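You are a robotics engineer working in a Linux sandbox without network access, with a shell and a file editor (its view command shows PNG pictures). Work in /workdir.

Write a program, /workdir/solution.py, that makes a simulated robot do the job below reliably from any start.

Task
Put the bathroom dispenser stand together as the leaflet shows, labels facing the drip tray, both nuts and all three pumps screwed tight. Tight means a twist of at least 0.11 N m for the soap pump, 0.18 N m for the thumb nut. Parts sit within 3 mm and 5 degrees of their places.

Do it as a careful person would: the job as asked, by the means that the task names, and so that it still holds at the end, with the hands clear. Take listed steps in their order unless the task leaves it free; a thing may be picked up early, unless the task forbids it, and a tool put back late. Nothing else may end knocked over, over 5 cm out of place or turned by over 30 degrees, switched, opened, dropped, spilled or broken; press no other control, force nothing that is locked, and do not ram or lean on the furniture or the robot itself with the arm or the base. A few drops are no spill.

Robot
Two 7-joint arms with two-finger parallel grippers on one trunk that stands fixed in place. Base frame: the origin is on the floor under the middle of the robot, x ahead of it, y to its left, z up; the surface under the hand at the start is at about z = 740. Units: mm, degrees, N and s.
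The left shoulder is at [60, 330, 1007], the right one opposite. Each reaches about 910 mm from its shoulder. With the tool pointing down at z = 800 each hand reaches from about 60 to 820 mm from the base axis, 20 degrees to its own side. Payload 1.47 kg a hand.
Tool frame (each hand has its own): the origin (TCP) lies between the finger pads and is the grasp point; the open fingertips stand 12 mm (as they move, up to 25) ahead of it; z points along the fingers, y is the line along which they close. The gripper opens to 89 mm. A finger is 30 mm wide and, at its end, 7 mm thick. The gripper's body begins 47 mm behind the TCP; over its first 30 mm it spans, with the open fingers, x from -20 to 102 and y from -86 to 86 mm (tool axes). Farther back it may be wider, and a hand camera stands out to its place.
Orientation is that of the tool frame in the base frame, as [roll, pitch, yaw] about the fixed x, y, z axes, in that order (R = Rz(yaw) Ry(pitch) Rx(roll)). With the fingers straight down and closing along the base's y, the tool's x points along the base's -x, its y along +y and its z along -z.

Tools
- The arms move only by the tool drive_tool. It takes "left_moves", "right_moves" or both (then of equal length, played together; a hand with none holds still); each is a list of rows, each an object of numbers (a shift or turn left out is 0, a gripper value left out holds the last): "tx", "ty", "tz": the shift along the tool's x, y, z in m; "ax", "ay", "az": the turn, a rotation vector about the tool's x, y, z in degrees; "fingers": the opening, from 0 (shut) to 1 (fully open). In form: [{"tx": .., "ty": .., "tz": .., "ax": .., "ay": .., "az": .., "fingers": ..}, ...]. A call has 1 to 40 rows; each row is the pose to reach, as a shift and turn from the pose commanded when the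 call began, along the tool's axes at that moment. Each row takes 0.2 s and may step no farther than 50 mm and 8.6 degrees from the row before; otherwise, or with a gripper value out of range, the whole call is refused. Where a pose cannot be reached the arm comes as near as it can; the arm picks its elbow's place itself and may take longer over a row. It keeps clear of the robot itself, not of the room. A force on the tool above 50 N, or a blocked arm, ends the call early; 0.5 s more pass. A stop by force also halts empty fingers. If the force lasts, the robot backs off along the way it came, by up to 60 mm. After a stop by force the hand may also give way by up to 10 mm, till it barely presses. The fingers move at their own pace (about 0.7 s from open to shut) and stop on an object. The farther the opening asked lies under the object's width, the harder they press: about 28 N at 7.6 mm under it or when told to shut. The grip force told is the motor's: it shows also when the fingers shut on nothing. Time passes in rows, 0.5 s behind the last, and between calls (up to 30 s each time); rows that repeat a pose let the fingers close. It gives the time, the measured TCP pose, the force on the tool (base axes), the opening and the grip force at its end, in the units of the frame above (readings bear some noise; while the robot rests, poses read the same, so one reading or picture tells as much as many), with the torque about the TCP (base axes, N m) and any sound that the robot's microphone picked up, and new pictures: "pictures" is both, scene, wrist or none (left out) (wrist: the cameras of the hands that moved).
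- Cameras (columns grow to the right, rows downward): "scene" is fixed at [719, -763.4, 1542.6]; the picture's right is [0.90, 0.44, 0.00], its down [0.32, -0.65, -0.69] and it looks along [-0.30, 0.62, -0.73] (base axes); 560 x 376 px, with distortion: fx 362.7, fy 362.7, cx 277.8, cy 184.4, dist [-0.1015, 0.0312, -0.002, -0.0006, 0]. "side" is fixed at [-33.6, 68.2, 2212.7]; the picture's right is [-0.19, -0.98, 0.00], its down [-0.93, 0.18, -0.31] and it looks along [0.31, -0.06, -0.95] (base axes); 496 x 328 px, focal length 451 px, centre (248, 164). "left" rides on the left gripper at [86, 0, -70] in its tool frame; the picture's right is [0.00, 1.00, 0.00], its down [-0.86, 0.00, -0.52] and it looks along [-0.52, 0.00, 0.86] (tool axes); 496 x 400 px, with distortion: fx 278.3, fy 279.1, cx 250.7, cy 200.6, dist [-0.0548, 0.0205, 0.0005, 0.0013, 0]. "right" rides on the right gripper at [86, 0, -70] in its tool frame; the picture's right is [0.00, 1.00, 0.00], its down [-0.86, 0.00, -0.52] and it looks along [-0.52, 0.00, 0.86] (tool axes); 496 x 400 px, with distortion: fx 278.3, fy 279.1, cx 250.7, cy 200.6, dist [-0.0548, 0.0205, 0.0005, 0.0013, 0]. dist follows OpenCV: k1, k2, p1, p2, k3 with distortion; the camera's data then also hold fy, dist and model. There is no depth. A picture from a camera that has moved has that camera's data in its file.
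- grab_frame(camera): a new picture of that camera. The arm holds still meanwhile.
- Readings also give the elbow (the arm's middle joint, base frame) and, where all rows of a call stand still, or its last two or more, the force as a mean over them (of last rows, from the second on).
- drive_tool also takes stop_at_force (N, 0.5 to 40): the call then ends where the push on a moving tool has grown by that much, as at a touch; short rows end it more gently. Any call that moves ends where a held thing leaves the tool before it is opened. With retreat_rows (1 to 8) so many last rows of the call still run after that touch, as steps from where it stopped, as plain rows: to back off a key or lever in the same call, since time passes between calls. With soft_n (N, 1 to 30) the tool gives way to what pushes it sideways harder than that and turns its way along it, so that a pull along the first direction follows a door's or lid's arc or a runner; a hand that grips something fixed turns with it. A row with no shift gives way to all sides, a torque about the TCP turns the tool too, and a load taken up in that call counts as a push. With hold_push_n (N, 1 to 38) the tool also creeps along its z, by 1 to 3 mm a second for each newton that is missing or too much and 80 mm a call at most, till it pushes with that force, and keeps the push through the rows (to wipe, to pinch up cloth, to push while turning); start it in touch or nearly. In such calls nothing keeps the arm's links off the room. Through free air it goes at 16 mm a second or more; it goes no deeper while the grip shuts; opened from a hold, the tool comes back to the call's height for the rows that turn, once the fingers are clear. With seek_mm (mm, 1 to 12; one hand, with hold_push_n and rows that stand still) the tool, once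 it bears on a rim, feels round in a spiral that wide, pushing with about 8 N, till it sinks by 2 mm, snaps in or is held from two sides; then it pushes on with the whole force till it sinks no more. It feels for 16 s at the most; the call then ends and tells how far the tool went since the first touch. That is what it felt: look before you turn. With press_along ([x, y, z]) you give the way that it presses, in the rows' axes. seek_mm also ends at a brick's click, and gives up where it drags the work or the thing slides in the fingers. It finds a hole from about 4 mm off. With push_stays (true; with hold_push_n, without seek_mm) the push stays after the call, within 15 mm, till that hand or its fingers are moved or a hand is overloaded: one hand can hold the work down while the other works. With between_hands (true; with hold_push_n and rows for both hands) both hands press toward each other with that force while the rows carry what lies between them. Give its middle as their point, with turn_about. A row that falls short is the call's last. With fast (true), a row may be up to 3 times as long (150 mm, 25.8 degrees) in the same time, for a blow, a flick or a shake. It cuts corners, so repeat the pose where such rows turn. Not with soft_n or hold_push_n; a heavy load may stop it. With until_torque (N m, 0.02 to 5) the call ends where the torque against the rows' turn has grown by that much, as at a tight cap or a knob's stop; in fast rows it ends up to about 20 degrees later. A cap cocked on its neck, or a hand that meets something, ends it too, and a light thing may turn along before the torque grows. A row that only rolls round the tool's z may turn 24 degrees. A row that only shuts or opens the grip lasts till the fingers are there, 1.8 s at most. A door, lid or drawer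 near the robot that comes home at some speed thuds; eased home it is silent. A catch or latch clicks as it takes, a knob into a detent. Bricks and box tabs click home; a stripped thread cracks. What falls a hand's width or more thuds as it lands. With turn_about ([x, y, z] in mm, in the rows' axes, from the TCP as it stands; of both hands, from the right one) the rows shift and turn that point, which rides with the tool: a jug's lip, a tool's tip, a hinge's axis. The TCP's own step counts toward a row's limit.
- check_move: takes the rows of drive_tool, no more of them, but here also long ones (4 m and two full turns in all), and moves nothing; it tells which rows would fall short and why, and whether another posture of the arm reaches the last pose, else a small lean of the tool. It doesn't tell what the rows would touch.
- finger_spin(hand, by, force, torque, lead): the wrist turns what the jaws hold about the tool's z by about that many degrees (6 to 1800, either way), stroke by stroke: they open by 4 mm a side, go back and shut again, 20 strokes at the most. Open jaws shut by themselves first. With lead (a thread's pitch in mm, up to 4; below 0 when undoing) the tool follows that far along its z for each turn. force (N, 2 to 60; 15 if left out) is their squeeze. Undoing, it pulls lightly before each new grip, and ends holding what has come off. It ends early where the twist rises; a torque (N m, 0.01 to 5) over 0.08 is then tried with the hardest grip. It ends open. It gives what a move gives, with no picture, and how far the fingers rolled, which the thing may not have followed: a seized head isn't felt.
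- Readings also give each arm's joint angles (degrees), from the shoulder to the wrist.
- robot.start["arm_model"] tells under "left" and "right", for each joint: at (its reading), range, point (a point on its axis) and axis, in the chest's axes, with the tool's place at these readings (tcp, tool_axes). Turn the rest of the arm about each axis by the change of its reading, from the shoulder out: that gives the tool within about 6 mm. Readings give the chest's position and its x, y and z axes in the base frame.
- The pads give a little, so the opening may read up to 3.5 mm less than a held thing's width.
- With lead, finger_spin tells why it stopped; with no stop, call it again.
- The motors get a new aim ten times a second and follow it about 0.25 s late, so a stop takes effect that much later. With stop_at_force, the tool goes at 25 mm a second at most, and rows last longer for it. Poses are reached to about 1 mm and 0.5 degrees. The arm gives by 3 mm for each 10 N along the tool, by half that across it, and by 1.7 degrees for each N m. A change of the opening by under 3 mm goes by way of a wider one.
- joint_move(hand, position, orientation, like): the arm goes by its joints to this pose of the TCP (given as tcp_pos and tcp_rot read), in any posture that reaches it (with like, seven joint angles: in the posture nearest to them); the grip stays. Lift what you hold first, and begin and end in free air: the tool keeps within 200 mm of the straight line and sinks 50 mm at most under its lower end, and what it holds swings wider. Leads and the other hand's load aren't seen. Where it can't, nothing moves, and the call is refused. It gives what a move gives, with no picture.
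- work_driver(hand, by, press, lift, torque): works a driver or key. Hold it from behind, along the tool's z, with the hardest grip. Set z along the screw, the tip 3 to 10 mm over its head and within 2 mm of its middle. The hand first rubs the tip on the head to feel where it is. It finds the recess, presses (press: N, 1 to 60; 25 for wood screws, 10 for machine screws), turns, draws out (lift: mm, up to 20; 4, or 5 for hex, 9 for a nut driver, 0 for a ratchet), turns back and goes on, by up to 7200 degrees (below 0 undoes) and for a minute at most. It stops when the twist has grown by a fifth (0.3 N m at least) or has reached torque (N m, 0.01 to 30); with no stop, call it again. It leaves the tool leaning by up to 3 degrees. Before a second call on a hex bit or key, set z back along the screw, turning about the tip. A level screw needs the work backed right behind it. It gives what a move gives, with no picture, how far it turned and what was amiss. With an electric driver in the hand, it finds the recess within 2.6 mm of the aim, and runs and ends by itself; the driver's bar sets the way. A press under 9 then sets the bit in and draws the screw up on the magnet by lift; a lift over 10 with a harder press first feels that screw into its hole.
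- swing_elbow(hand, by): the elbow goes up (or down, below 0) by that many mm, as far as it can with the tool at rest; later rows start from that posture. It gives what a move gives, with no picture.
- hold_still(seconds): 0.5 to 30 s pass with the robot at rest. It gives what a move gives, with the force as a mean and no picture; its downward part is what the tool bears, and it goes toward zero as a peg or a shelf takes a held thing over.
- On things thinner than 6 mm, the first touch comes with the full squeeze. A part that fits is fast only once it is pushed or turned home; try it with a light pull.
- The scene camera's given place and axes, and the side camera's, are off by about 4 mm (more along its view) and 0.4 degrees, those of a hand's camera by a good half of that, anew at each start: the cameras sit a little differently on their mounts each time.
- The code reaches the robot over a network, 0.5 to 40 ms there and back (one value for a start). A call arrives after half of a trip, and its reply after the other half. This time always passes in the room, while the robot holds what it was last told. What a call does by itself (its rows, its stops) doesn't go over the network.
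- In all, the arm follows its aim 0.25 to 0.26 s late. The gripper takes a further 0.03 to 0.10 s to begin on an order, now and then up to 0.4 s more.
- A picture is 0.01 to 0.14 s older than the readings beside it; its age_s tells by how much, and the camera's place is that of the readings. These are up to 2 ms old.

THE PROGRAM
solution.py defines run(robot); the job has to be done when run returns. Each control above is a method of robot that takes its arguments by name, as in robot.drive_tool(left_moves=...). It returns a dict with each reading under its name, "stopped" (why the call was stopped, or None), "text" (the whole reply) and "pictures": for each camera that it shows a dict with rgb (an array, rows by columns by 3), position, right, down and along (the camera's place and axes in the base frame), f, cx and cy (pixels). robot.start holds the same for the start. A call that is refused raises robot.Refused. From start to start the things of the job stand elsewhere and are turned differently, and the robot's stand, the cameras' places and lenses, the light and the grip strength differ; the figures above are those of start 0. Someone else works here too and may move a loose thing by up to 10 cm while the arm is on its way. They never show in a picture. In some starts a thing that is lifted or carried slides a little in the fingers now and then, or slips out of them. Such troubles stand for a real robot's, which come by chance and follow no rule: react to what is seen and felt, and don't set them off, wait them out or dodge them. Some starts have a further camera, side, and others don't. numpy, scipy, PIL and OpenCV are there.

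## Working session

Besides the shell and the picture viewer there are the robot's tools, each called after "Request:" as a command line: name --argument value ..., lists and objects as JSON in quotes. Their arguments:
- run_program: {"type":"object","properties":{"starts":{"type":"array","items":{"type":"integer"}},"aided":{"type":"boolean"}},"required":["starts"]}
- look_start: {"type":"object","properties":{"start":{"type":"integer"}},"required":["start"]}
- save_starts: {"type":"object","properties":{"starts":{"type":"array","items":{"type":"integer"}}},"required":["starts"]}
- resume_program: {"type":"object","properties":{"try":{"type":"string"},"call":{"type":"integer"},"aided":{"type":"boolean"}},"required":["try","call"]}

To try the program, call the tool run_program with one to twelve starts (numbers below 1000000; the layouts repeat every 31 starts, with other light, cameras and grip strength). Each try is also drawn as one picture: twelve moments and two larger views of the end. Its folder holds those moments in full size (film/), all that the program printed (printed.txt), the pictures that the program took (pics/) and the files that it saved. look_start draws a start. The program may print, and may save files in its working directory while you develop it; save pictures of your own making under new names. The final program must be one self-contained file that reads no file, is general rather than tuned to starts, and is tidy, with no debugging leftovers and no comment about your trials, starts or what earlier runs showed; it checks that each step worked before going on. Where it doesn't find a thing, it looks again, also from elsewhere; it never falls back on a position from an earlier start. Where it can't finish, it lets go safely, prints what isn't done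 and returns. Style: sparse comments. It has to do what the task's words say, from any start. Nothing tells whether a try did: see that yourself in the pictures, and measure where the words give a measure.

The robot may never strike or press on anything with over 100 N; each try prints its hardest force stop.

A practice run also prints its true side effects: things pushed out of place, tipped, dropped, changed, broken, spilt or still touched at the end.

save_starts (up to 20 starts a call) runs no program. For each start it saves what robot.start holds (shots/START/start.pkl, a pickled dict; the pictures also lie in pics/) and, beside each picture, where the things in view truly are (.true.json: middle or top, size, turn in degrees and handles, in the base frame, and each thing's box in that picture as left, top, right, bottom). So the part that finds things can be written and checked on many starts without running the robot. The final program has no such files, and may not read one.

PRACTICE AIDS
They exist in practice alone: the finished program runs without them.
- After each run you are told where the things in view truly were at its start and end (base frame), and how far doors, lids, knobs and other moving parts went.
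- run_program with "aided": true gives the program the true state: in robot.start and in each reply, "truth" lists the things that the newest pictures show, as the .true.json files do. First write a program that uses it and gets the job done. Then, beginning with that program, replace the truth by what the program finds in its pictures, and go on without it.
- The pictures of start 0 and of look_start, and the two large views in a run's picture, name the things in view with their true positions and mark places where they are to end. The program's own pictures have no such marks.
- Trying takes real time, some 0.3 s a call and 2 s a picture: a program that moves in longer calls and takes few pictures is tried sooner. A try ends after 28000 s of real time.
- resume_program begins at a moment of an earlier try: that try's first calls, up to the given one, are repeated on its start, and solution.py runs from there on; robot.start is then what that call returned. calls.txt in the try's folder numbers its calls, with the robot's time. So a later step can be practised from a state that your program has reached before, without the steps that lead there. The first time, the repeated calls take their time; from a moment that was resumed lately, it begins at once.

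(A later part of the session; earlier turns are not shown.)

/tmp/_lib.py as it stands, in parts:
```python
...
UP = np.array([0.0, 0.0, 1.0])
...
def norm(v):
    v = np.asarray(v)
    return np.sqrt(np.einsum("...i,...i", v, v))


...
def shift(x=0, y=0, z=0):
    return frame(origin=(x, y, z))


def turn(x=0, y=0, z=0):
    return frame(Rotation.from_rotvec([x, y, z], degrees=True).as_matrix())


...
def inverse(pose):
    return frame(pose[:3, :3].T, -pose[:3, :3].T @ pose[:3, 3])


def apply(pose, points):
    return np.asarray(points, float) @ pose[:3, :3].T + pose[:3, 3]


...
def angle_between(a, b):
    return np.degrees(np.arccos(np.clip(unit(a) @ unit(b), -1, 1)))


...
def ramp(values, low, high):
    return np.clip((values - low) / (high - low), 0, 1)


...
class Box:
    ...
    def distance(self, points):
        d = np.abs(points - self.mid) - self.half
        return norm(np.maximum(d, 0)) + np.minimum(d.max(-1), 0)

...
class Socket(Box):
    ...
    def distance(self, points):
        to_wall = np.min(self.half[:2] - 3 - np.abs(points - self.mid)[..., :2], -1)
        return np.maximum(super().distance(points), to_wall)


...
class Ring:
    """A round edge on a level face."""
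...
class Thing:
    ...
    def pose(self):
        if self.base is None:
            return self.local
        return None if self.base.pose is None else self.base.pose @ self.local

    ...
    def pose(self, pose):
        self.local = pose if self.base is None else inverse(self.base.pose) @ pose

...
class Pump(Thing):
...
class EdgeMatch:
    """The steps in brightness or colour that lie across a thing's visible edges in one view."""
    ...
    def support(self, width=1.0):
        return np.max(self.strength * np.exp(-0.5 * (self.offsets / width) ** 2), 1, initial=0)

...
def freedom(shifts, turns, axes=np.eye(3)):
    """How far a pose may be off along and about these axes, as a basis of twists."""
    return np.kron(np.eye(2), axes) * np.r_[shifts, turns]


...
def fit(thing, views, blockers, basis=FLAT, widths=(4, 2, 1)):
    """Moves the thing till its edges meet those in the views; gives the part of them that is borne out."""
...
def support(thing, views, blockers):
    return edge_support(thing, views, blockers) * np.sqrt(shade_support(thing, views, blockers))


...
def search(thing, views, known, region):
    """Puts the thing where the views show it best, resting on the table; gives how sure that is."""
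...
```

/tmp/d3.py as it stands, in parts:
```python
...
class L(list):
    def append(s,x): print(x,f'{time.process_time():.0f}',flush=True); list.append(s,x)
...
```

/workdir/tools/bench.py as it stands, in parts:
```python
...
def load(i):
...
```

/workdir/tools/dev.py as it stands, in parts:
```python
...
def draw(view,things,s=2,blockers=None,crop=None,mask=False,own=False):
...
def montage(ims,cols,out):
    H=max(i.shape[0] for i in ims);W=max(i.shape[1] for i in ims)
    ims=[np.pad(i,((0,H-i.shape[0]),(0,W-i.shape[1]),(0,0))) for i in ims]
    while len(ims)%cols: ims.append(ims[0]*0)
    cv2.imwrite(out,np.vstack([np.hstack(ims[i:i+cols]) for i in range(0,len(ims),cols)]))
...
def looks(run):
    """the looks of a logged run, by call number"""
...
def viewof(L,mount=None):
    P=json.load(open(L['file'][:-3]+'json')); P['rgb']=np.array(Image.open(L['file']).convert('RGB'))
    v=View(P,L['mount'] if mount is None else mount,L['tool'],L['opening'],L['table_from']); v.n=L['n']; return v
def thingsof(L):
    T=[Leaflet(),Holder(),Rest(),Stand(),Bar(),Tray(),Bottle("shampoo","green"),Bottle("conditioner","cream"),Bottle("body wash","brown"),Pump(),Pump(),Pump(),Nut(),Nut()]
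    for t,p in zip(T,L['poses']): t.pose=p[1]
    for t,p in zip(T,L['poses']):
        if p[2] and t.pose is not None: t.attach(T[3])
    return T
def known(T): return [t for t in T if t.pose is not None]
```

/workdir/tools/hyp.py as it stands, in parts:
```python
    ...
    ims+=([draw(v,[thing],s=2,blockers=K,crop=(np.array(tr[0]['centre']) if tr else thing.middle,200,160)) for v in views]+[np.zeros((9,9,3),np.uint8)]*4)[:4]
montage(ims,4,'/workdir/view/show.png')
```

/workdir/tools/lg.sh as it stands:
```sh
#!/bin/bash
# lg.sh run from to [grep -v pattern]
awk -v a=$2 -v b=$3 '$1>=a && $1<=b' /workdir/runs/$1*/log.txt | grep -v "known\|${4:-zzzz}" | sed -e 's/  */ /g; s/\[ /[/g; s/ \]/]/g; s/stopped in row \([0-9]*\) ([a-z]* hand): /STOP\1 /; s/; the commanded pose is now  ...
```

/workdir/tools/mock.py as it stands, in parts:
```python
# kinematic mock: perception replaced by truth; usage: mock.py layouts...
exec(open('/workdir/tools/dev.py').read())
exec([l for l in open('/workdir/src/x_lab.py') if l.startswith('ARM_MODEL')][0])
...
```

```bash
cd /workdir; export OMP_NUM_THREADS=1 OPENBLAS_NUM_THREADS=1; cat > /tmp/b.py <<'E'
exec(open('/workdir/tools/dev.py').read())
ims=[]
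for run,n in (('031_start141',375),('031_start140',397),('031_start144',395),('031_start135',624),('031_start139',515),('031_start131',403),('031_start131',416),('031_start128',455),('031_start135',864)):
    L=looks(run)[n]; v=viewof(L); T=thingsof(L); p=T[L['held']]
    im=draw(v,[p],s=3,blockers=known(T),crop=(apply(p.pose,65*UP),210,210)); cv2.putText(im,f'{run} {n}',(5,20),0,.6,(0,255,255),2); ims.append(im)
montage(ims,3,'/workdir/view/show.png')
E
python3 /tmp/b.py
```

```text
(no output)
```

View /workdir/view/show.png

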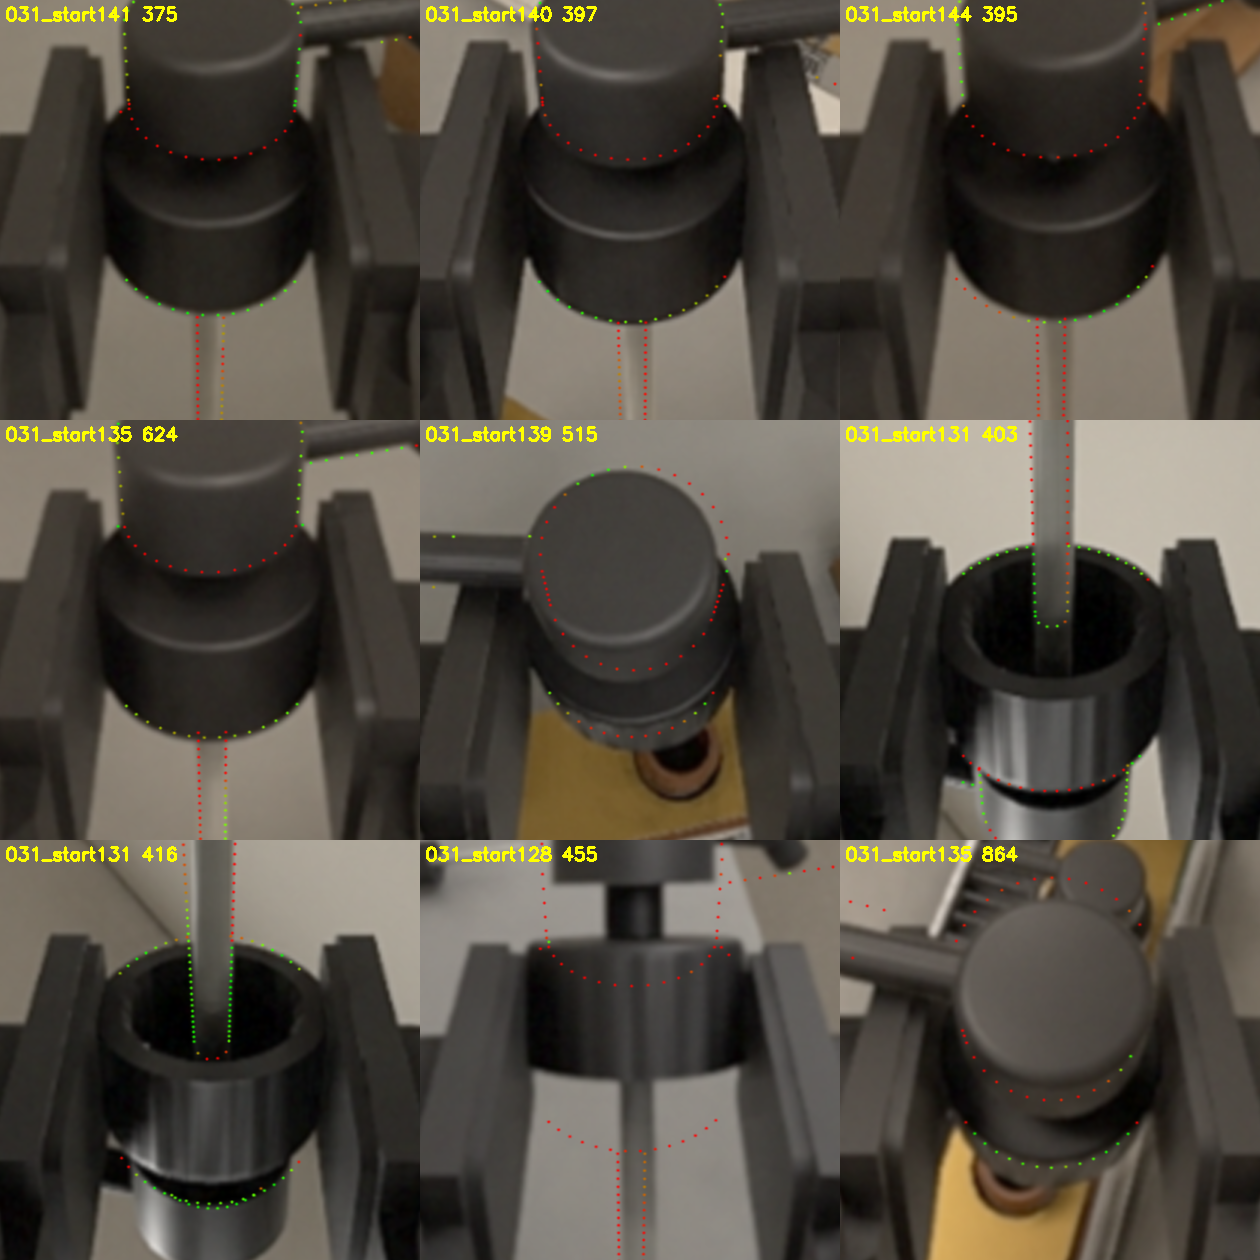

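```bash
cd /workdir; sed -n 85,346p src/p1_geometry.py
```

```text
def blend(a, b, part):
    return nudged(a, part * np.r_[b[:3, 3] - a[:3, 3], rotation_between(a, b)])


def aimed(z, x):
    """Axes with this z, and with x as near to the given one as can be."""
    z = unit(z)
    y = unit(np.cross(z, x))
    return np.c_[np.cross(y, z), y, z]


def lattice(*axes):
    return np.array(list(itertools.product(*axes)), float)


# ---------------------------------------------------------------- solids
# An outline is a set of rows: point, normal of the plane through eye and edge, tone.
# The tone is -1 where the inside is darker than the outside, 1 where lighter, else 0.

NO_EDGES = np.zeros((0, 7))


def edge_rows(points, tangents, outward, eye, tone):
    normals = unit(np.cross(points - eye, tangents))
    normals *= np.where(np.sum(normals * outward, -1) < 0, -1, 1)[:, None]
    return np.c_[points, normals, np.full(len(points), tone)]


def line_rows(a, b, outward, eye, tone, gap):
    count = max(1, int(norm(b - a) / gap))
    parts = (np.arange(count)[:, None] + 0.5) / count
    return edge_rows(a + parts * (b - a), b - a, outward, eye, tone)


def circle(count):
    angles = np.arange(count) * 2 * np.pi / count
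    return np.c_[np.cos(angles), np.sin(angles), np.zeros(count)]


class Box:
    def __init__(self, x, y, z, tone=0, fillet=0, edges=True, hollow=0):
        spans = np.array([s if np.ndim(s) else (-s, s) for s in (x, y, z)], float)
        self.mid, self.half = spans.mean(1), np.ptp(spans, axis=1) / 2
        self.tone, self.fillet, self.edges = tone, fillet, edges
        self.corners = self.mid + self.half * lattice(*[(-1, 1)] * 3)
        opaque = self.half - min(0.4 + 0.6 * fillet, 0.8 * self.half.min())
        self.opaque = self.mid - opaque, self.mid + opaque - hollow * UP

    def distance(self, points):
        d = np.abs(points - self.mid) - self.half
        return norm(np.maximum(d, 0)) + np.minimum(d.max(-1), 0)

    def entry(self, eye, rays):
        """The multiple of each ray at which it enters; infinite where it misses."""
        a, b = ((corner - eye) / rays for corner in self.opaque)
        enter = np.maximum(np.minimum(a, b).max(1), 0)
        return np.where(enter < np.maximum(a, b).min(1), enter, np.inf)

    def outline(self, eye, gap):
        rows, core, axes = [NO_EDGES], self.half - self.fillet, np.eye(3)
        for k, si, sj in itertools.product(range(3 * self.edges), (-1, 1), (-1, 1)):
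            ni, nj = si * axes[k - 1], sj * axes[k - 2]
            mid, along = self.mid + (ni + nj) * core, axes[k] * core
            facing = sum(n @ (eye - mid) > 0 for n in (ni, nj))
            if facing == 1 or facing == 2 and not self.fillet:
                new = line_rows(mid - along, mid + along, ni + nj, eye, self.tone * (facing == 1), gap)
                new[:, :3] += self.fillet * new[:, 3:6]
                rows.append(new)
        return np.vstack(rows)

    def skin(self, gap):
        points = lattice(*[np.linspace(-h, h, int(2 * h / gap) + 2) for h in self.half])
        return self.mid + points[np.isclose(np.abs(points), self.half).any(1)]


class Socket(Box):
    """A box that is open from top to bottom."""

    def distance(self, points):
        to_wall = np.min(self.half[:2] - 3 - np.abs(points - self.mid)[..., :2], -1)
        return np.maximum(super().distance(points), to_wall)


class Cylinder:
    def __init__(self, radius, z, x=0, y=0, tone=0, edges=True):
        self.radius, self.mid, self.half = radius, np.array([x, y, np.mean(z)]), np.ptp(z) / 2
        self.tone, self.edges = tone, edges
        self.corners = np.vstack([self.mid + radius * circle(16) + s * self.half * UP for s in (-1, 1)])

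    def distance(self, points):
        p = points - self.mid
        r, z = norm(p[..., :2]) - self.radius, np.abs(p[..., 2]) - self.half
        return np.hypot(np.maximum(r, 0), np.maximum(z, 0)) + np.minimum(np.maximum(r, z), 0)

    def entry(self, eye, rays):
        o = eye - self.mid
        a, b = np.sum(rays[:, :2] ** 2, 1), rays[:, :2] @ o[:2]
        root = np.sqrt(np.maximum(b * b - a * (o[:2] @ o[:2] - (self.radius - 0.4) ** 2), 0))
        caps = (np.array([[-1], [1]]) * (self.half - 0.4) - o[2]) / rays[:, 2]
        enter = np.maximum(np.maximum((-b - root) / a, caps.min(0)), 0)
        return np.where(enter < np.minimum((-b + root) / a, caps.max(0)), enter, np.inf)

    def outline(self, eye, gap):
        rows, o = [NO_EDGES], eye - self.mid
        if not self.edges:
            return NO_EDGES
        ring = circle(max(10, int(6.3 * self.radius / gap)))
        for s in (-1, 1):
            points = self.mid + self.radius * ring + s * self.half * UP
            side, cap = ring @ o > self.radius, s * o[2] > self.half
            new = edge_rows(points, np.cross(UP, ring), ring + s * UP, eye, self.tone)
            rows.append(new[(side != cap) | (cap and not self.tone)])
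            if norm(o[:2]) > self.radius:
                a = np.arctan2(o[1], o[0]) + s * np.arccos(self.radius / norm(o[:2]))
                out = np.array([np.cos(a), np.sin(a), 0])
                mid = self.mid + self.radius * out
                rows.append(line_rows(mid - self.half * UP, mid + self.half * UP, out, eye, self.tone, gap))
        return np.vstack(rows)

    def skin(self, gap):
        ring = circle(max(4, int(6.3 * self.radius / gap) + 1)) * self.radius
        levels = np.linspace(-self.half, self.half, int(2 * self.half / gap) + 2)
        return np.vstack([self.mid + ring + z * UP for z in levels])


class Ring:
    """A round edge on a level face."""

    def __init__(self, radius, z, x=0, y=0, tone=0):
        self.radius, self.mid, self.tone = radius, np.array([x, y, z]), tone

    def outline(self, eye, gap):
        ring = circle(max(10, int(6.3 * self.radius / gap)))
        return edge_rows(self.mid + self.radius * ring, np.cross(UP, ring), ring, eye, self.tone)


class Patch:
    """A rectangular edge on a face; it shows from the side that u x v points to."""

    def __init__(self, mid, u, v, tone=0):
        self.mid, self.u, self.v = (np.array(a, float) for a in (mid, u, v))
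        self.tone = tone

    def outline(self, eye, gap):
        if unit(np.cross(self.u, self.v)) @ unit(eye - self.mid) < 0.2:
            return NO_EDGES
        sides = [(s * a, b) for a, b in ((self.u, self.v), (self.v, self.u)) for s in (-1, 1)]
        return np.vstack([line_rows(self.mid + a - b, self.mid + a + b, a, eye, self.tone, gap) for a, b in sides])


class Line:
    def __init__(self, a, b, outward, tone=0):
        self.a, self.b, self.outward = (np.array(v, float) for v in (a, b, outward))
        self.tone = tone

    def outline(self, eye, gap):
        return line_rows(self.a, self.b, self.outward, eye, self.tone, gap)


class Thing:
    """Solids give its bulk, marks its further edges, rests the ways in which it can lie on a table.

    Probes are pairs of a shade and the points that show it; holds are where fingers can take it.
    Fallen on other things, it may lie at one of its pitches, and rolled in one of its ways.
    It moves along with its base, which is a hand or the stand; the stand's riders add to its outline.
    """
    name, colour, solids, marks, probes, holds = "", None, [], [], [], []
    rests, set_downs, mistaken_for, period, loose, sure = [np.eye(4)], [np.eye(4)], [], 180, True, 0.3
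    pitches, rolled, highest, spine, yaw_step, target, hard_to_take = (), [], 0, None, 5, None, False

    def __init__(self, pose=None):
        self.base, self.local, self.riders, self.views, self.lost_at, self.screwed = None, pose, [], [], None, 0
        corners = np.vstack([s.corners for s in self.solids])
        self.bounds = Box(*np.c_[corners.min(0), corners.max(0)])
        self.spine = self.bounds.corners if self.spine is None else self.spine

    @property
    def pose(self):
        if self.base is None:
            return self.local
        return None if self.base.pose is None else self.base.pose @ self.local

    @pose.setter
    def pose(self, pose):
        self.local = pose if self.base is None else inverse(self.base.pose) @ pose

    def attach(self, base):
        if self.fitted:
            self.base.riders.remove(self)
        pose, self.base = self.pose, base
        self.pose = pose
        if self.fitted:
            base.riders.append(self)

    @property
    def fitted(self):
        return isinstance(self.base, Thing)

    @property
    def seated(self):
        return self.target is not None and self.target.holds(self)

    @property
    def flat(self):
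        """Whether it stands the right way up, on the table or on its rest."""
        return any(np.allclose(self.pose[2], (*UP, TABLE + rest[2, 3]), 0, 1e-4) for rest in self.rests)

    def tumbles(self):
        """Ways in which it may lie on other things."""
        for pitch in self.pitches:
            tilted = turn(y=pitch) @ shift(*-self.bounds.mid)
            lowest = apply(tilted, self.skin(10))[:, 2].min()
            yield from (shift(z=height - lowest) @ tilted for height in range(0, self.highest + 1, 6))

    def placed_at(self, pose):
        twin = copy.copy(self)
        twin.pose = pose
        return twin

    def lose(self, where=None):
        if where is not None or self.pose is not None:
            self.lost_at = self.middle if where is None else where
        self.attach(None)
        self.pose, self.views = None, []

    @property
    def middle(self):
        return apply(self.pose, self.bounds.mid)

    @property
    def corners(self):
        return apply(self.pose, np.vstack([s.corners for s in self.solids]))

    def distance(self, points, within=np.inf):
        local = apply(inverse(self.pose), points)
        d = self.bounds.distance(local)
        near = d < within
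        if near.any():
            d[near] = np.min([s.distance(local[near]) for s in self.solids], 0)
        return d

    def entry(self, eye, rays):
        eye, rays = apply(inverse(self.pose), eye), rays @ self.pose[:3, :3] + 1e-9
        enter = self.bounds.entry(eye, rays)
        met = np.isfinite(enter)
        if met.any():
            enter[met] = np.min([s.entry(eye, rays[met]) for s in self.solids], 0)
        return enter

    def hides(self, eye, points):
        return self.entry(eye, points - eye) < 1

    def outline(self, eye, gap):
        pose = self.pose
        rows = np.vstack([part.outline(apply(inverse(pose), eye), gap) for part in self.solids + self.marks])
        rows = np.c_[apply(pose, rows[:, :3]), rows[:, 3:6] @ pose[:3, :3].T, rows[:, 6]]
        return np.vstack([rows] + [rider.outline(eye, gap) for rider in self.riders])

    @classmethod
    @functools.cache
    def skin(cls, gap):
        return np.vstack([s.skin(gap) for s in cls.solids])
```

```bash
cd /workdir; export OMP_NUM_THREADS=1 OPENBLAS_NUM_THREADS=1; cat > tools/handset.py <<'E'
# collects in-hand looks with their true poses
exec(open('/workdir/tools/dev.py').read())
import re
out=[]
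for d in sorted(glob.glob('/workdir/runs/02[4-9]*')+glob.glob('/workdir/runs/0[3-9]*')):
    if not os.path.exists(d+'/looks.pkl') or not glob.glob(d+'/pics/*.png'): continue
    try: Ls=looks(d.split('/')[-1])
    except Exception as e: print(d,e); continue
    nominal=None; last=None
    for l in open(d+'/log.txt'):
        if '= take' in l: nominal=None; last=None
        m=re.search(r'^ *(\d+).*= in_hand (\w+) ([a-z ]*) \[([^]]*)\] yaw(\S+) tilt(\S+) \| true \[([^]]*)\] (\S+) (\S+) err\[([^]]*)\]',l)
        if not m or int(m[1]) not in Ls: continue
        L=Ls[int(m[1])]; T=thingsof(L); p=T[L['held']]; local=inverse(L['tool'])@p.pose
        first=nominal is None
        if first: nominal=local
        c=np.array(m[7].split(','),float); tilt=float(m[9])
        # true pose: turned about the tool's y, then shifted
        best=[]
        for a in np.arange(-80,80.1,.5):
            P=L['tool']@turn(y=a)@nominal
            P[:3,3]+=c-apply(P,p.bounds.mid)
            hold=min(p.holds,key=lambda h:norm(apply(nominal,h[0])))[0]
            best.append((abs(angle_between(P[:3,2],UP)-tilt)+0.1*norm(apply(inverse(L['tool'])@P,hold)-apply(nominal,hold))+0.002*abs(a),a,P))
        _,a,P=min(best,key=lambda b:b[0])
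        out.append(dict(run=d.split('/')[-1],n=int(m[1]),name=p.name,L=L,nominal=nominal,prev=local,first=first,true=P,a=a,c=c,tilt=tilt,yaw=float(m[8]),err=np.array(m[10].split(),float)))
pickle.dump(out,open('/workdir/view/handset.pkl','wb'))
import collections; print(collections.Counter(o['name'] for o in out))
for o in out:
    if o['name']!='soap pump' and norm(o['err'])>3: print(o['run'],o['n'],o['name'],o['err'],o['a'],o['first'])
E
python3 tools/handset.py
```

```text
Counter({'soap pump': 176, 'thumb nut': 60, 'lock bar': 53, 'shampoo': 27, 'conditioner': 24, 'body wash': 23, 'drip tray': 22})
027_start62 43 drip tray [ 3.   1.2 -0.3] -0.5 True
027_start68 189 shampoo [ -0.3  -0.1 -11.3] 0.0 False
027_start75 407 lock bar [-0.3 -0.1 -4.4] -7.0 False
027_start75 417 lock bar [-0.3 -0.1 -3.5] -10.5 False
027_start75 419 lock bar [-0.9 -0.5 -3.2] -7.0 False
027_start75 485 lock bar [-0.2  0.1 -3.5] -14.0 False
027_start75 561 lock bar [-0.4 -0.4 -3.6] -3.0 False
027_start75 633 lock bar [ 0.1 -0.8 -3.6] 7.0 False
028_start112 315 thumb nut [2.  2.2 2.9] -0.5 True
028_start121 148 thumb nut [2.2 3.5 1.5] 0.0 True
028_start94 297 lock bar [-3.1  5.2 -1.2] -2.0 True
030_start41 84 shampoo [-0.6 -2.  -3. ] 0.0 True
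030_start41 106 conditioner [ -1.6 -13.7  -5.5] 0.0 True
030_start41 112 conditioner [ -1.8 -13.2  -6. ] 0.0 False
030_start41 179 thumb nut [ 2.2 -2.4  2.1] 0.0 True
031_start139 90 conditioner [ 1.  -2.5 -2.3] 0.0 True
031_start140 179 thumb nut [-2.8 -1.2  2.5] -0.5 False
031_start141 291 thumb nut [ 2.5 -0.5  1.8] -1.0 True
```

```bash
cd /workdir; export OMP_NUM_THREADS=1 OPENBLAS_NUM_THREADS=1; cat > tools/handtest.py <<'E'
exec(open('/workdir/tools/dev.py').read())
S=pickle.load(open('/workdir/view/handset.pkl','rb'))
class FakeArm: pass
def setup(o):
    L=o['L']; v=viewof(L); T=thingsof(L); p=T[L['held']]
    arm=FakeArm(); arm.pose=L['tool']; arm.opening=L['opening']; arm.held=p; p.base=arm; p.local=o['prev']
    return v,known(T),p,arm
def report(o,p):
    e=p.middle-o['c']; ang=angle_between(p.pose[:3,2],o['true'][:3,2]); tip=(p.pose-o['true'])[:3,3]
    return e,ang,tip
E
cat > /tmp/b.py <<'E'
exec(open('/workdir/tools/handtest.py').read())
P=[o for o in S if o['name']=='soap pump']
print(sorted(round(o['a']) for o in P if o['first']))
print(sorted(round(o['a']) for o in P if not o['first']))
for o in P:
    hold=apply(inverse(o['L']['tool'])@o['true'],70*UP)-apply(o['nominal'],70*UP)
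    o['d']=hold
print(np.array([o['d'] for o in P if o['first']]).round().astype(int).tolist())
print(np.array([o['d'] for o in P if not o['first']]).round().astype(int).tolist())
ims=[]
for o in P[int(sys.argv[1])::9][:20]:
    v,T,p,arm=setup(o); p.pose=o['true']
    Pump.marks=[Ring(11.1,99.9),Ring(15.4,77.7)]
    im=draw(v,[p],s=1.3,blockers=T,crop=(apply(p.pose,60*UP),125,160)); cv2.putText(im,f"{o['run'][4:]} {o['n']} {o['a']}",(5,20),0,.5,(0,255,255),1); ims.append(im)
montage(ims,5,'/workdir/view/show.png')
E
python3 /tmp/b.py 0
```

```text
[-70, -33, -7, -4, -4, -4, -4, -3, -2, -2, -2, -2, -2, -2, -2, -2, -2, -1, -1, -1, -1, -1, -1, -1, -1, -1, -1, -1, -1, 0, 0, 0, 0, 0, 0, 0, 0, 0, 0, 0, 0, 0, 0, 0, 0, 0, 0, 0, 0, 0, 0, 0, 0, 0, 0, 0, 1, 1, 1, 1, 1, 1, 1, 1, 1, 1, 1, 1, 1, 1, 1, 1, 1, 1, 1, 1, 2, 2, 2, 2, 2, 2, 2, 2, 3, 4, 4, 8, 9, 10]
[-43, -41, -41, -41, -37, -33, -24, -24, -22, -21, -20, -18, -18, -16, -15, -15, -15, -14, -14, -14, -14, -14, -13, -12, -11, -10, -10, -10, -9, -9, -9, -9, -8, -8, -8, -8, -8, -7, -6, -6, -6, -6, -5, -4, -4, -4, -4, -4, -4, -2, -2, -2, -2, -2, -2, -2, -1, -1, -1, 0, 0, 0, 0, 0, 0, 0, 0, 0, 0, 0, 0, 0, 0, 1, 2, 2, 2, 3, 4, 4, 4, 5, 6, 6, 7, 10]
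[[1, 0, 1], [0, 2, 0], [0, 2, -1], [0, 1, 0], [-1, -1, 0], [0, -1, 0], [-1, -1, 1], [1, 1, 0], [-2, 1, 0], [0, 6, 0], [-1, 0, 1], [0, 1, 1], [0, 2, 0], [-1, 0, 2], [-1, 2, 1], [2, 0, -1], [1, 0, 1], [0, -1, 0], [5, -1, 1], [0, 1, 0], [0, -1, 0], [0, -1, 0], [0, 1, 0], [-1, 1, 1], [-1, 0, 1], [1, 1, -1], [1, 1, 0], [0, 1, 1], [-2, 1, -2], [0, -1, -2], [0, -1, 1], [0, -1, -1], [0, -1, 0], [1, -1, -1], [1, 1, 0], [-1, -1, 0], [2, 2, -1], [0, -1, 1], [1, 1, -1], [-1, 2, 0], [0, 0, -1], [0, -1, 1], [-1, 0, 7], [-1, -1, -1], [0, 1, 0], [1, 2, -2], [-52, 16, 45], [1, 1, 1], [0, -1, -1], [-2, -2, 2], [1, 1, 2], [0, -1, 0], [0, -1, 0], [2, 1, 5], [0, 1, -2], [0, 2, -1], [1, 2, -1], [0, -1, 0], [-1, 1, -1], [0, 2, 0], [0, -1, 0], [0, 1, 1], [-1, 1, 1], [-4, 1, 7], [-1, 18, 3], [0, 0, 0], [3, -7, 12], [1, 0, -1], [-1, 0, 0], [0, -2, -2], [0, -1, 0], [1, -1, 0], [-15, -4, 1], [-1, 2, -2], [0, -1, 1], [-2, 3, -8], [0, 3, 7], [0, 0, 0], [-1, -1, 0], [-1, -2, -1], [1, 1, -1], [0, 1, 0], [0, 3, -2], [1, 2, 1], [1, 2, -1], [-1, -2, 0], [-1, -1, -1], [0, 1, -2], [1, 2, 0], [-1, -1, 1]]
[[-1, -1, 1], [-2, 1, 0], [-1, 1, 0], [-1, 1, 0], [-1, 2, -1], [-1, 3, 0], [0, 6, 0], [0, 5, -2], [0, 5, -1], [0, 5, -1], [1, 5, -2], [-1, 1, 0], [0, 1, 1], [0, 1, 1], [-3, 1, 2], [-5, 1, -2], [0, 1, 1], [1, 1, 1], [3, -1, -1], [4, 1, -2], [4, 0, -1], [0, 2, 1], [0, 1, 2], [2, 1, -4], [2, 1, -4], [2, 1, -4], [-1, 0, 2], [0, 0, 2], [1, 0, 1], [3, 0, -1], [3, 0, 0], [-1, 1, 0], [1, 1, 1], [0, 2, -1], [-7, 2, 1], [-7, 2, 3], [-1, 11, 13], [0, 1, 1], [1, 1, 0], [1, 1, -1], [1, 2, -1], [1, 1, -1], [1, 2, -2], [1, 1, 0], [0, 0, -1], [0, -1, 0], [1, 1, 0], [1, 1, 0], [2, 1, 5], [0, -1, 6], [0, 2, -3], [0, 2, -1], [0, 0, 0], [0, 0, 1], [0, -1, 1], [0, -1, 1], [1, -1, 1], [0, 0, -2], [1, 1, -1], [1, 1, -1], [1, 1, -1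], [1, 1, -1], [-1, 1, 1], [0, 1, -1], [-6, 0, -2], [-6, 0, -2], [-6, -1, -2], [-5, 0, -4], [-5, 0, -4], [-4, 0, -4], [0, 0, 1], [-4, 1, 3], [-4, 1, 4], [-4, 1, -2], [-4, 1, -2], [-2, 0, 4], [-18, -3, 7], [-21, -1, 5], [-16, -1, 5], [-1, 2, 5], [0, 0, 0], [0, 1, -1], [1, 1, -1], [0, 2, 0], [-1, 1, -2], [-1, 0, -3]]
```

View /workdir/view/show.png

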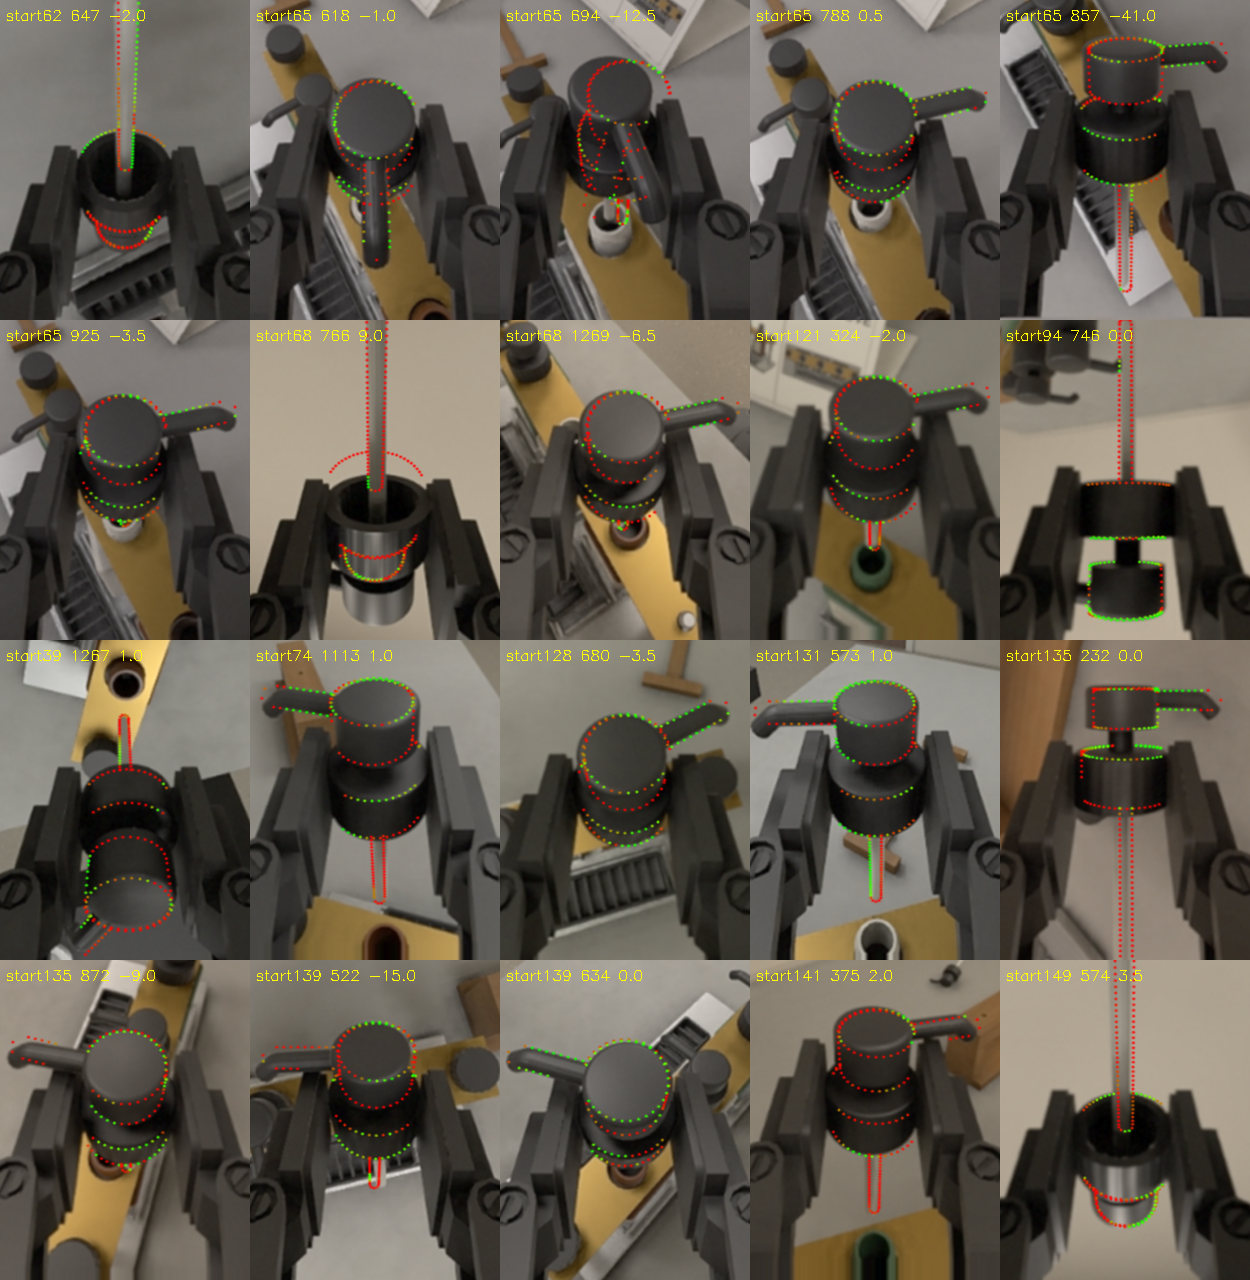

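```bash
cd /workdir; export OMP_NUM_THREADS=1 OPENBLAS_NUM_THREADS=1; cat > /tmp/c.py <<'E'
exec(open('/workdir/tools/handtest.py').read())
variant=sys.argv[1]
if 'r' in variant: Pump.marks=[Ring(11.1,99.9),Ring(15.4,77.7)]
if 'R' in variant: Pump.marks=[Ring(11.1,99.9),Ring(15.4,77.7),Ring(15.4,62.5),Ring(11.1,87.3)]
if 't' in variant: Pump.solids[3].tone=0
if 's' in variant: Pump.solids[2].edges=True; Pump.solids[2].tone=-1
P=[o for o in S if o['name']=='soap pump' and norm(apply(inverse(o['L']['tool'])@o['true'],70*UP)-apply(o['nominal'],70*UP))<40]
out=[]
for o in P:
    v,T,p,arm=setup(o); tool=arm.pose
    basis, sink = freedom((5, 0.15, 4), (0.3, 5, 0.3), tool[:3, :3]), -tool[2, :3] * [1, 0, 1]
    R=[]
    for far,tilt in itertools.product((0,8,16,26),(0,-12,12,-25,25,-40,40)):
        p.local=shift(*far*sink)@turn(y=tilt)@o['nominal']
        if p.bounds.distance(inverse(p.local)[:3, 3] + 15 * p.local[2, :3]) < 12:
            b=basis
            if 'y' in variant:
                ax=p.pose[:3,2]; b=np.c_[freedom((5, 0.3, 4), (1.0, 5, 1.0), tool[:3, :3]),np.r_[0,0,0,6*ax]]
            fit(p,[v],T,b,(6,3,1.5,1))
            m=EdgeMatch(p,v,T,2); sup=m.support(); loc=apply(inverse(p.pose),m.points); tube=(loc[:,2]<61)
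            R.append(dict(far=far,tilt=tilt,local=p.local,sd=sup[~tube].sum(),nd=(~tube).sum(),st=sup[tube].sum(),nt=tube.sum(),rep=report(o,p)))
    out.append((o['run'],o['n'],o['first'],o['nominal'],o['a'],R))
pickle.dump(out,open(f'/tmp/hand_{variant}.pkl','wb'))
E
(time python3 /tmp/c.py 0) 2>&1 | grep real & python3 /tmp/c.py rty; wait; python3 /tmp/c.py rt & python3 /tmp/c.py Rtsy; wait
cat > /tmp/d.py <<'E'
exec(open('/workdir/tools/dev.py').read())
def dev(r,nom):
    return norm(apply(r['local'],70*UP)-apply(nom,70*UP)), angle_between(r['local'][:3,2],nom[:3,2])
def frac(r,nom): return (r['sd']+r['st'])/(r['nd']+r['nt']+5)-0.05*ramp(norm((r['local']-nom)[:3,3]),3,12)
def mk(c,ct,pd,pa):
    def f(r,nom):
        d,a=dev(r,nom); return (r['sd']-c*r['nd']+r['st']-ct*r['nt'])*(1-pd*ramp(d,2,10)-pa*ramp(a,4,15))
    return f
F={'frac':frac,'e.25':mk(.25,.25,0,0),'e.15/.1':mk(.15,.1,0,0),'e.15/.1 p':mk(.15,.1,.15,.15),'e.25/.1 p':mk(.25,.1,.15,.15),'e0 p':mk(0,0,.1,.1),'e.25/.1 pp':mk(.25,.1,.3,.15),'oracle':lambda r,nom:-norm(r['rep'][2])-norm(r['rep'][0])}
for variant in sys.argv[1:]:
    out=pickle.load(open(f'/tmp/hand_{variant}.pkl','rb'))
    for k,f in F.items():
        line=f'{variant:5} {k:12}'
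        for first in (True,False):
            E=[max(o[5],key=lambda r:f(r,o[3]))['rep'] for o in out if o[2]==first]
            e=np.array([norm(x[0]) for x in E]); a=np.array([x[1] for x in E]); tip=np.array([norm(x[2][:2]) for x in E])
            line+=' | n%d e %.1f/%.1f a %.1f/%.1f tip>4.5 %2d  e>5 %2d'%(len(e),np.median(e),np.percentile(e,90),np.median(a),np.percentile(a,90),(tip>4.5).sum(),(e>5).sum())
        print(line)
E
python3 /tmp/d.py 0 rt rty Rtsy
```

```text
real	5m25.071s
Still running in the background as job /tmp/bash_jobs.1000/de41d2b6a763 (pid 5734).
```

```bash
cd /workdir; W=190 tools/lg.sh 031_start135 36 125 "look\|support\|evidence\| fit \|best_fit\|> [lr] \|fasten\|draw_stand\|review\|in_seat\|measure_stand\|inspect\|lower\|recover\|check_stand" | head -70
```

```text
 36 87.4 hunt soap pump None
 44 105.3 = spot 0.00 soap pump None cpu3
 44 105.3 = spot 0.00 soap pump None 
 44 105.3 = spot 0.00 soap pump None 
 44 105.3 = spot 0.00 soap pump None 
 44 105.3 = spot 0.00 soap pump None 
 44 105.3 = spot 1.26 soap pump [619.4 -69.7 767] yaw9.0 tilt90.6 | true [621.0, -54.0, 763.0] 140.0 102 err[-1.6 -15.7 4] 
 44 105.3 = hunt soap pump [619.4 -69.7 767] yaw9.0 tilt90.6 | true [621.0, -54.0, 763.0] 140.0 102 err[-1.6 -15.7 4] cpu12
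 44 105.3 = get_bearings cpu85
 44 105.3 mounts [[0.39, -0.66, -0.2, -0.09, 0.05, -0.01], [1.5, 0.18, 3.19, -0.05, 0.09, -0.01]] [[360.94479206498187, 743.5362095832011], [-374.2734114579779, 551.1099200250769]]
 44 105.3 install drip tray [428.6 -3.9 747.8] yaw87.5 | true [429.0, -4.0, 748.0] 87.0 0 err[-0.4 0.1 -0.2]
 44 105.3 bring soap pump [621.4 -53 763.5] yaw128.8 tilt102.8 | true [621.0, -54.0, 763.0] 140.0 102 err[0.4 1 0.5]
 44 105.3 = plan_step soap pump [621.4 -53 763.5] yaw128.8 tilt102.8 | true [621.0, -54.0, 763.0] 140.0 102 err[0.4 1 0.5] cpu4
 44 105.3 = plan_step soap pump [621.4 -53 763.5] yaw128.8 tilt102.8 | true [621.0, -54.0, 763.0] 140.0 102 err[0.4 1 0.5] 
 44 105.3 = plan_step soap pump [621.4 -53 763.5] yaw128.8 tilt102.8 | true [621.0, -54.0, 763.0] 140.0 102 err[0.4 1 0.5] 
 44 105.3 = plan_step soap pump [621.4 -53 763.5] yaw128.8 tilt102.8 | true [621.0, -54.0, 763.0] 140.0 102 err[0.4 1 0.5] 
 44 105.3 bring soap pump [619.4 -69.7 767] yaw9.0 tilt90.6 | true [621.0, -54.0, 763.0] 140.0 102 err[-1.6 -15.7 4]
 44 105.3 = plan_step soap pump [619.4 -69.7 767] yaw9.0 tilt90.6 | true [621.0, -54.0, 763.0] 140.0 102 err[-1.6 -15.7 4] 
 46 127.2 = confirm True soap pump [633.9 -54.4 771.7] yaw-165.3 tilt99.4 | true [621.0, -54.0, 763.0] 140.0 102 err[12.9 -0.4 8.7] 
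 46 127.2 = plan_step soap pump [633.9 -54.4 771.7] yaw-165.3 tilt99.4 | true [621.0, -54.0, 763.0] 140.0 102 err[12.9 -0.4 8.7] 
 46 127.2 = plan_step soap pump [633.9 -54.4 771.7] yaw-165.3 tilt99.4 | true [621.0, -54.0, 763.0] 140.0 102 err[12.9 -0.4 8.7] 
 46 127.2 = plan_step soap pump [633.9 -54.4 771.7] yaw-165.3 tilt99.4 | true [621.0, -54.0, 763.0] 140.0 102 err[12.9 -0.4 8.7] cpu4
 46 127.2 = plan_step soap pump [633.9 -54.4 771.7] yaw-165.3 tilt99.4 | true [621.0, -54.0, 763.0] 140.0 102 err[12.9 -0.4 8.7] cpu4
 46 127.2 shove_holder soap pump [633.9 -54.4 771.7] yaw-165.3 tilt99.4 | true [621.0, -54.0, 763.0] 140.0 102 err[12.9 -0.4 8.7]
 46 127.2 = shove_holder False soap pump [633.9 -54.4 771.7] yaw-165.3 tilt99.4 | true [621.0, -54.0, 763.0] 140.0 102 err[12.9 -0.4 8.7] 
 46 127.2 nudge soap pump [633.9 -54.4 771.7] yaw-165.3 tilt99.4 | true [621.0, -54.0, 763.0] 140.0 102 err[12.9 -0.4 8.7]
 46 127.2 = nudge False soap pump [633.9 -54.4 771.7] yaw-165.3 tilt99.4 | true [621.0, -54.0, 763.0] 140.0 102 err[12.9 -0.4 8.7] 
 46 127.2 !! bring the soap pump cannot be taken
 46 127.2 !! bring the soap pump cannot be taken
 46 127.2 !! install the soap pump cannot be taken
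 54 152.7 hunt soap pump None
 62 167.5 = spot 0.00 soap pump None cpu13
 82 205.7 = spot 1.30 soap pump [402.9 -56.6 754.2] yaw39.0 tilt70.8 | true [402.0, -57.0, 755.0] 20.0 73 err[0.9 0.4 -0.8] cpu8
 90 228.1 = spot 0.74 soap pump [402 -56.3 755] yaw25.1 tilt71.3 | true [402.0, -57.0, 755.0] 20.0 73 err[0 0.7 0] cpu6
 98 245.7 = spot 0.75 soap pump [401.9 -56.3 755.5] yaw22.9 tilt72.5 | true [402.0, -57.0, 755.0] 20.0 73 err[-0.1 0.7 0.5] cpu7
 106 270.9 = spot 0.00 soap pump None cpu2
 106 270.9 = spot 0.00 soap pump None 
 106 270.9 = spot 1.65 soap pump [634.8 -60.3 774.3] yaw-165.0 tilt99.5 | true [621.0, -54.0, 763.0] 140.0 102 err[13.8 -6.3 11.3] 
 106 270.9 = hunt soap pump [634.8 -60.3 774.3] yaw-165.0 tilt99.5 | true [621.0, -54.0, 763.0] 140.0 102 err[13.8 -6.3 11.3] cpu43
 106 270.9 install drip tray [428.6 -3.9 747.8] yaw87.5 | true [429.0, -4.0, 748.0] 87.0 0 err[-0.4 0.1 -0.2]
 106 270.9 bring soap pump [621.4 -53 763.5] yaw128.8 tilt102.8 | true [621.0, -54.0, 763.0] 140.0 102 err[0.4 1 0.5]
 106 270.9 = plan_step soap pump [621.4 -53 763.5] yaw128.8 tilt102.8 | true [621.0, -54.0, 763.0] 140.0 102 err[0.4 1 0.5] 
 106 270.9 = plan_step soap pump [621.4 -53 763.5] yaw128.8 tilt102.8 | true [621.0, -54.0, 763.0] 140.0 102 err[0.4 1 0.5] 
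 106 270.9 = plan_step soap pump [621.4 -53 763.5] yaw128.8 tilt102.8 | true [621.0, -54.0, 763.0] 140.0 102 err[0.4 1 0.5] 
 106 270.9 = plan_step soap pump [621.4 -53 763.5] yaw128.8 tilt102.8 | true [621.0, -54.0, 763.0] 140.0 102 err[0.4 1 0.5] 
 106 270.9 bring soap pump [634.8 -60.3 774.3] yaw-165.0 tilt99.5 | true [621.0, -54.0, 763.0] 140.0 102 err[13.8 -6.3 11.3]
 106 270.9 = plan_step soap pump [634.8 -60.3 774.3] yaw-165.0 tilt99.5 | true [621.0, -54.0, 763.0] 140.0 102 err[13.8 -6.3 11.3] 
 106 270.9 = plan_step soap pump [634.8 -60.3 774.3] yaw-165.0 tilt99.5 | true [621.0, -54.0, 763.0] 140.0 102 err[13.8 -6.3 11.3] 
 106 270.9 = plan_step soap pump [634.8 -60.3 774.3] yaw-165.0 tilt99.5 | true [621.0, -54.0, 763.0] 140.0 102 err[13.8 -6.3 11.3] cpu2
 108 285.6 = confirm True soap pump [634.6 -60.1 772.4] yaw-164.1 tilt100.9 | true [621.0, -54.0, 763.0] 140.0 102 err[13.6 -6.1 9.4] 
 108 285.6 take soap pump [634.6 -60.1 772.4] yaw-164.1 tilt100.9 | true [621.0, -54.0, 763.0] 140.0 102 err[13.6 -6.1 9.4] pick(right w4.4 at[12.7 -12.7 10.2] z[-0.7 0.7 0.3] lift[0 0 45])
 112 292.3 !! take the fingers did not get to the soap pump
 112 292.3 !! bring the fingers did not get to the soap pump
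 112 292.3 !! bring the fingers did not get to the soap pump
 112 292.3 !! install the fingers did not get to the soap pump
 118 300.4 hunt soap pump None
```

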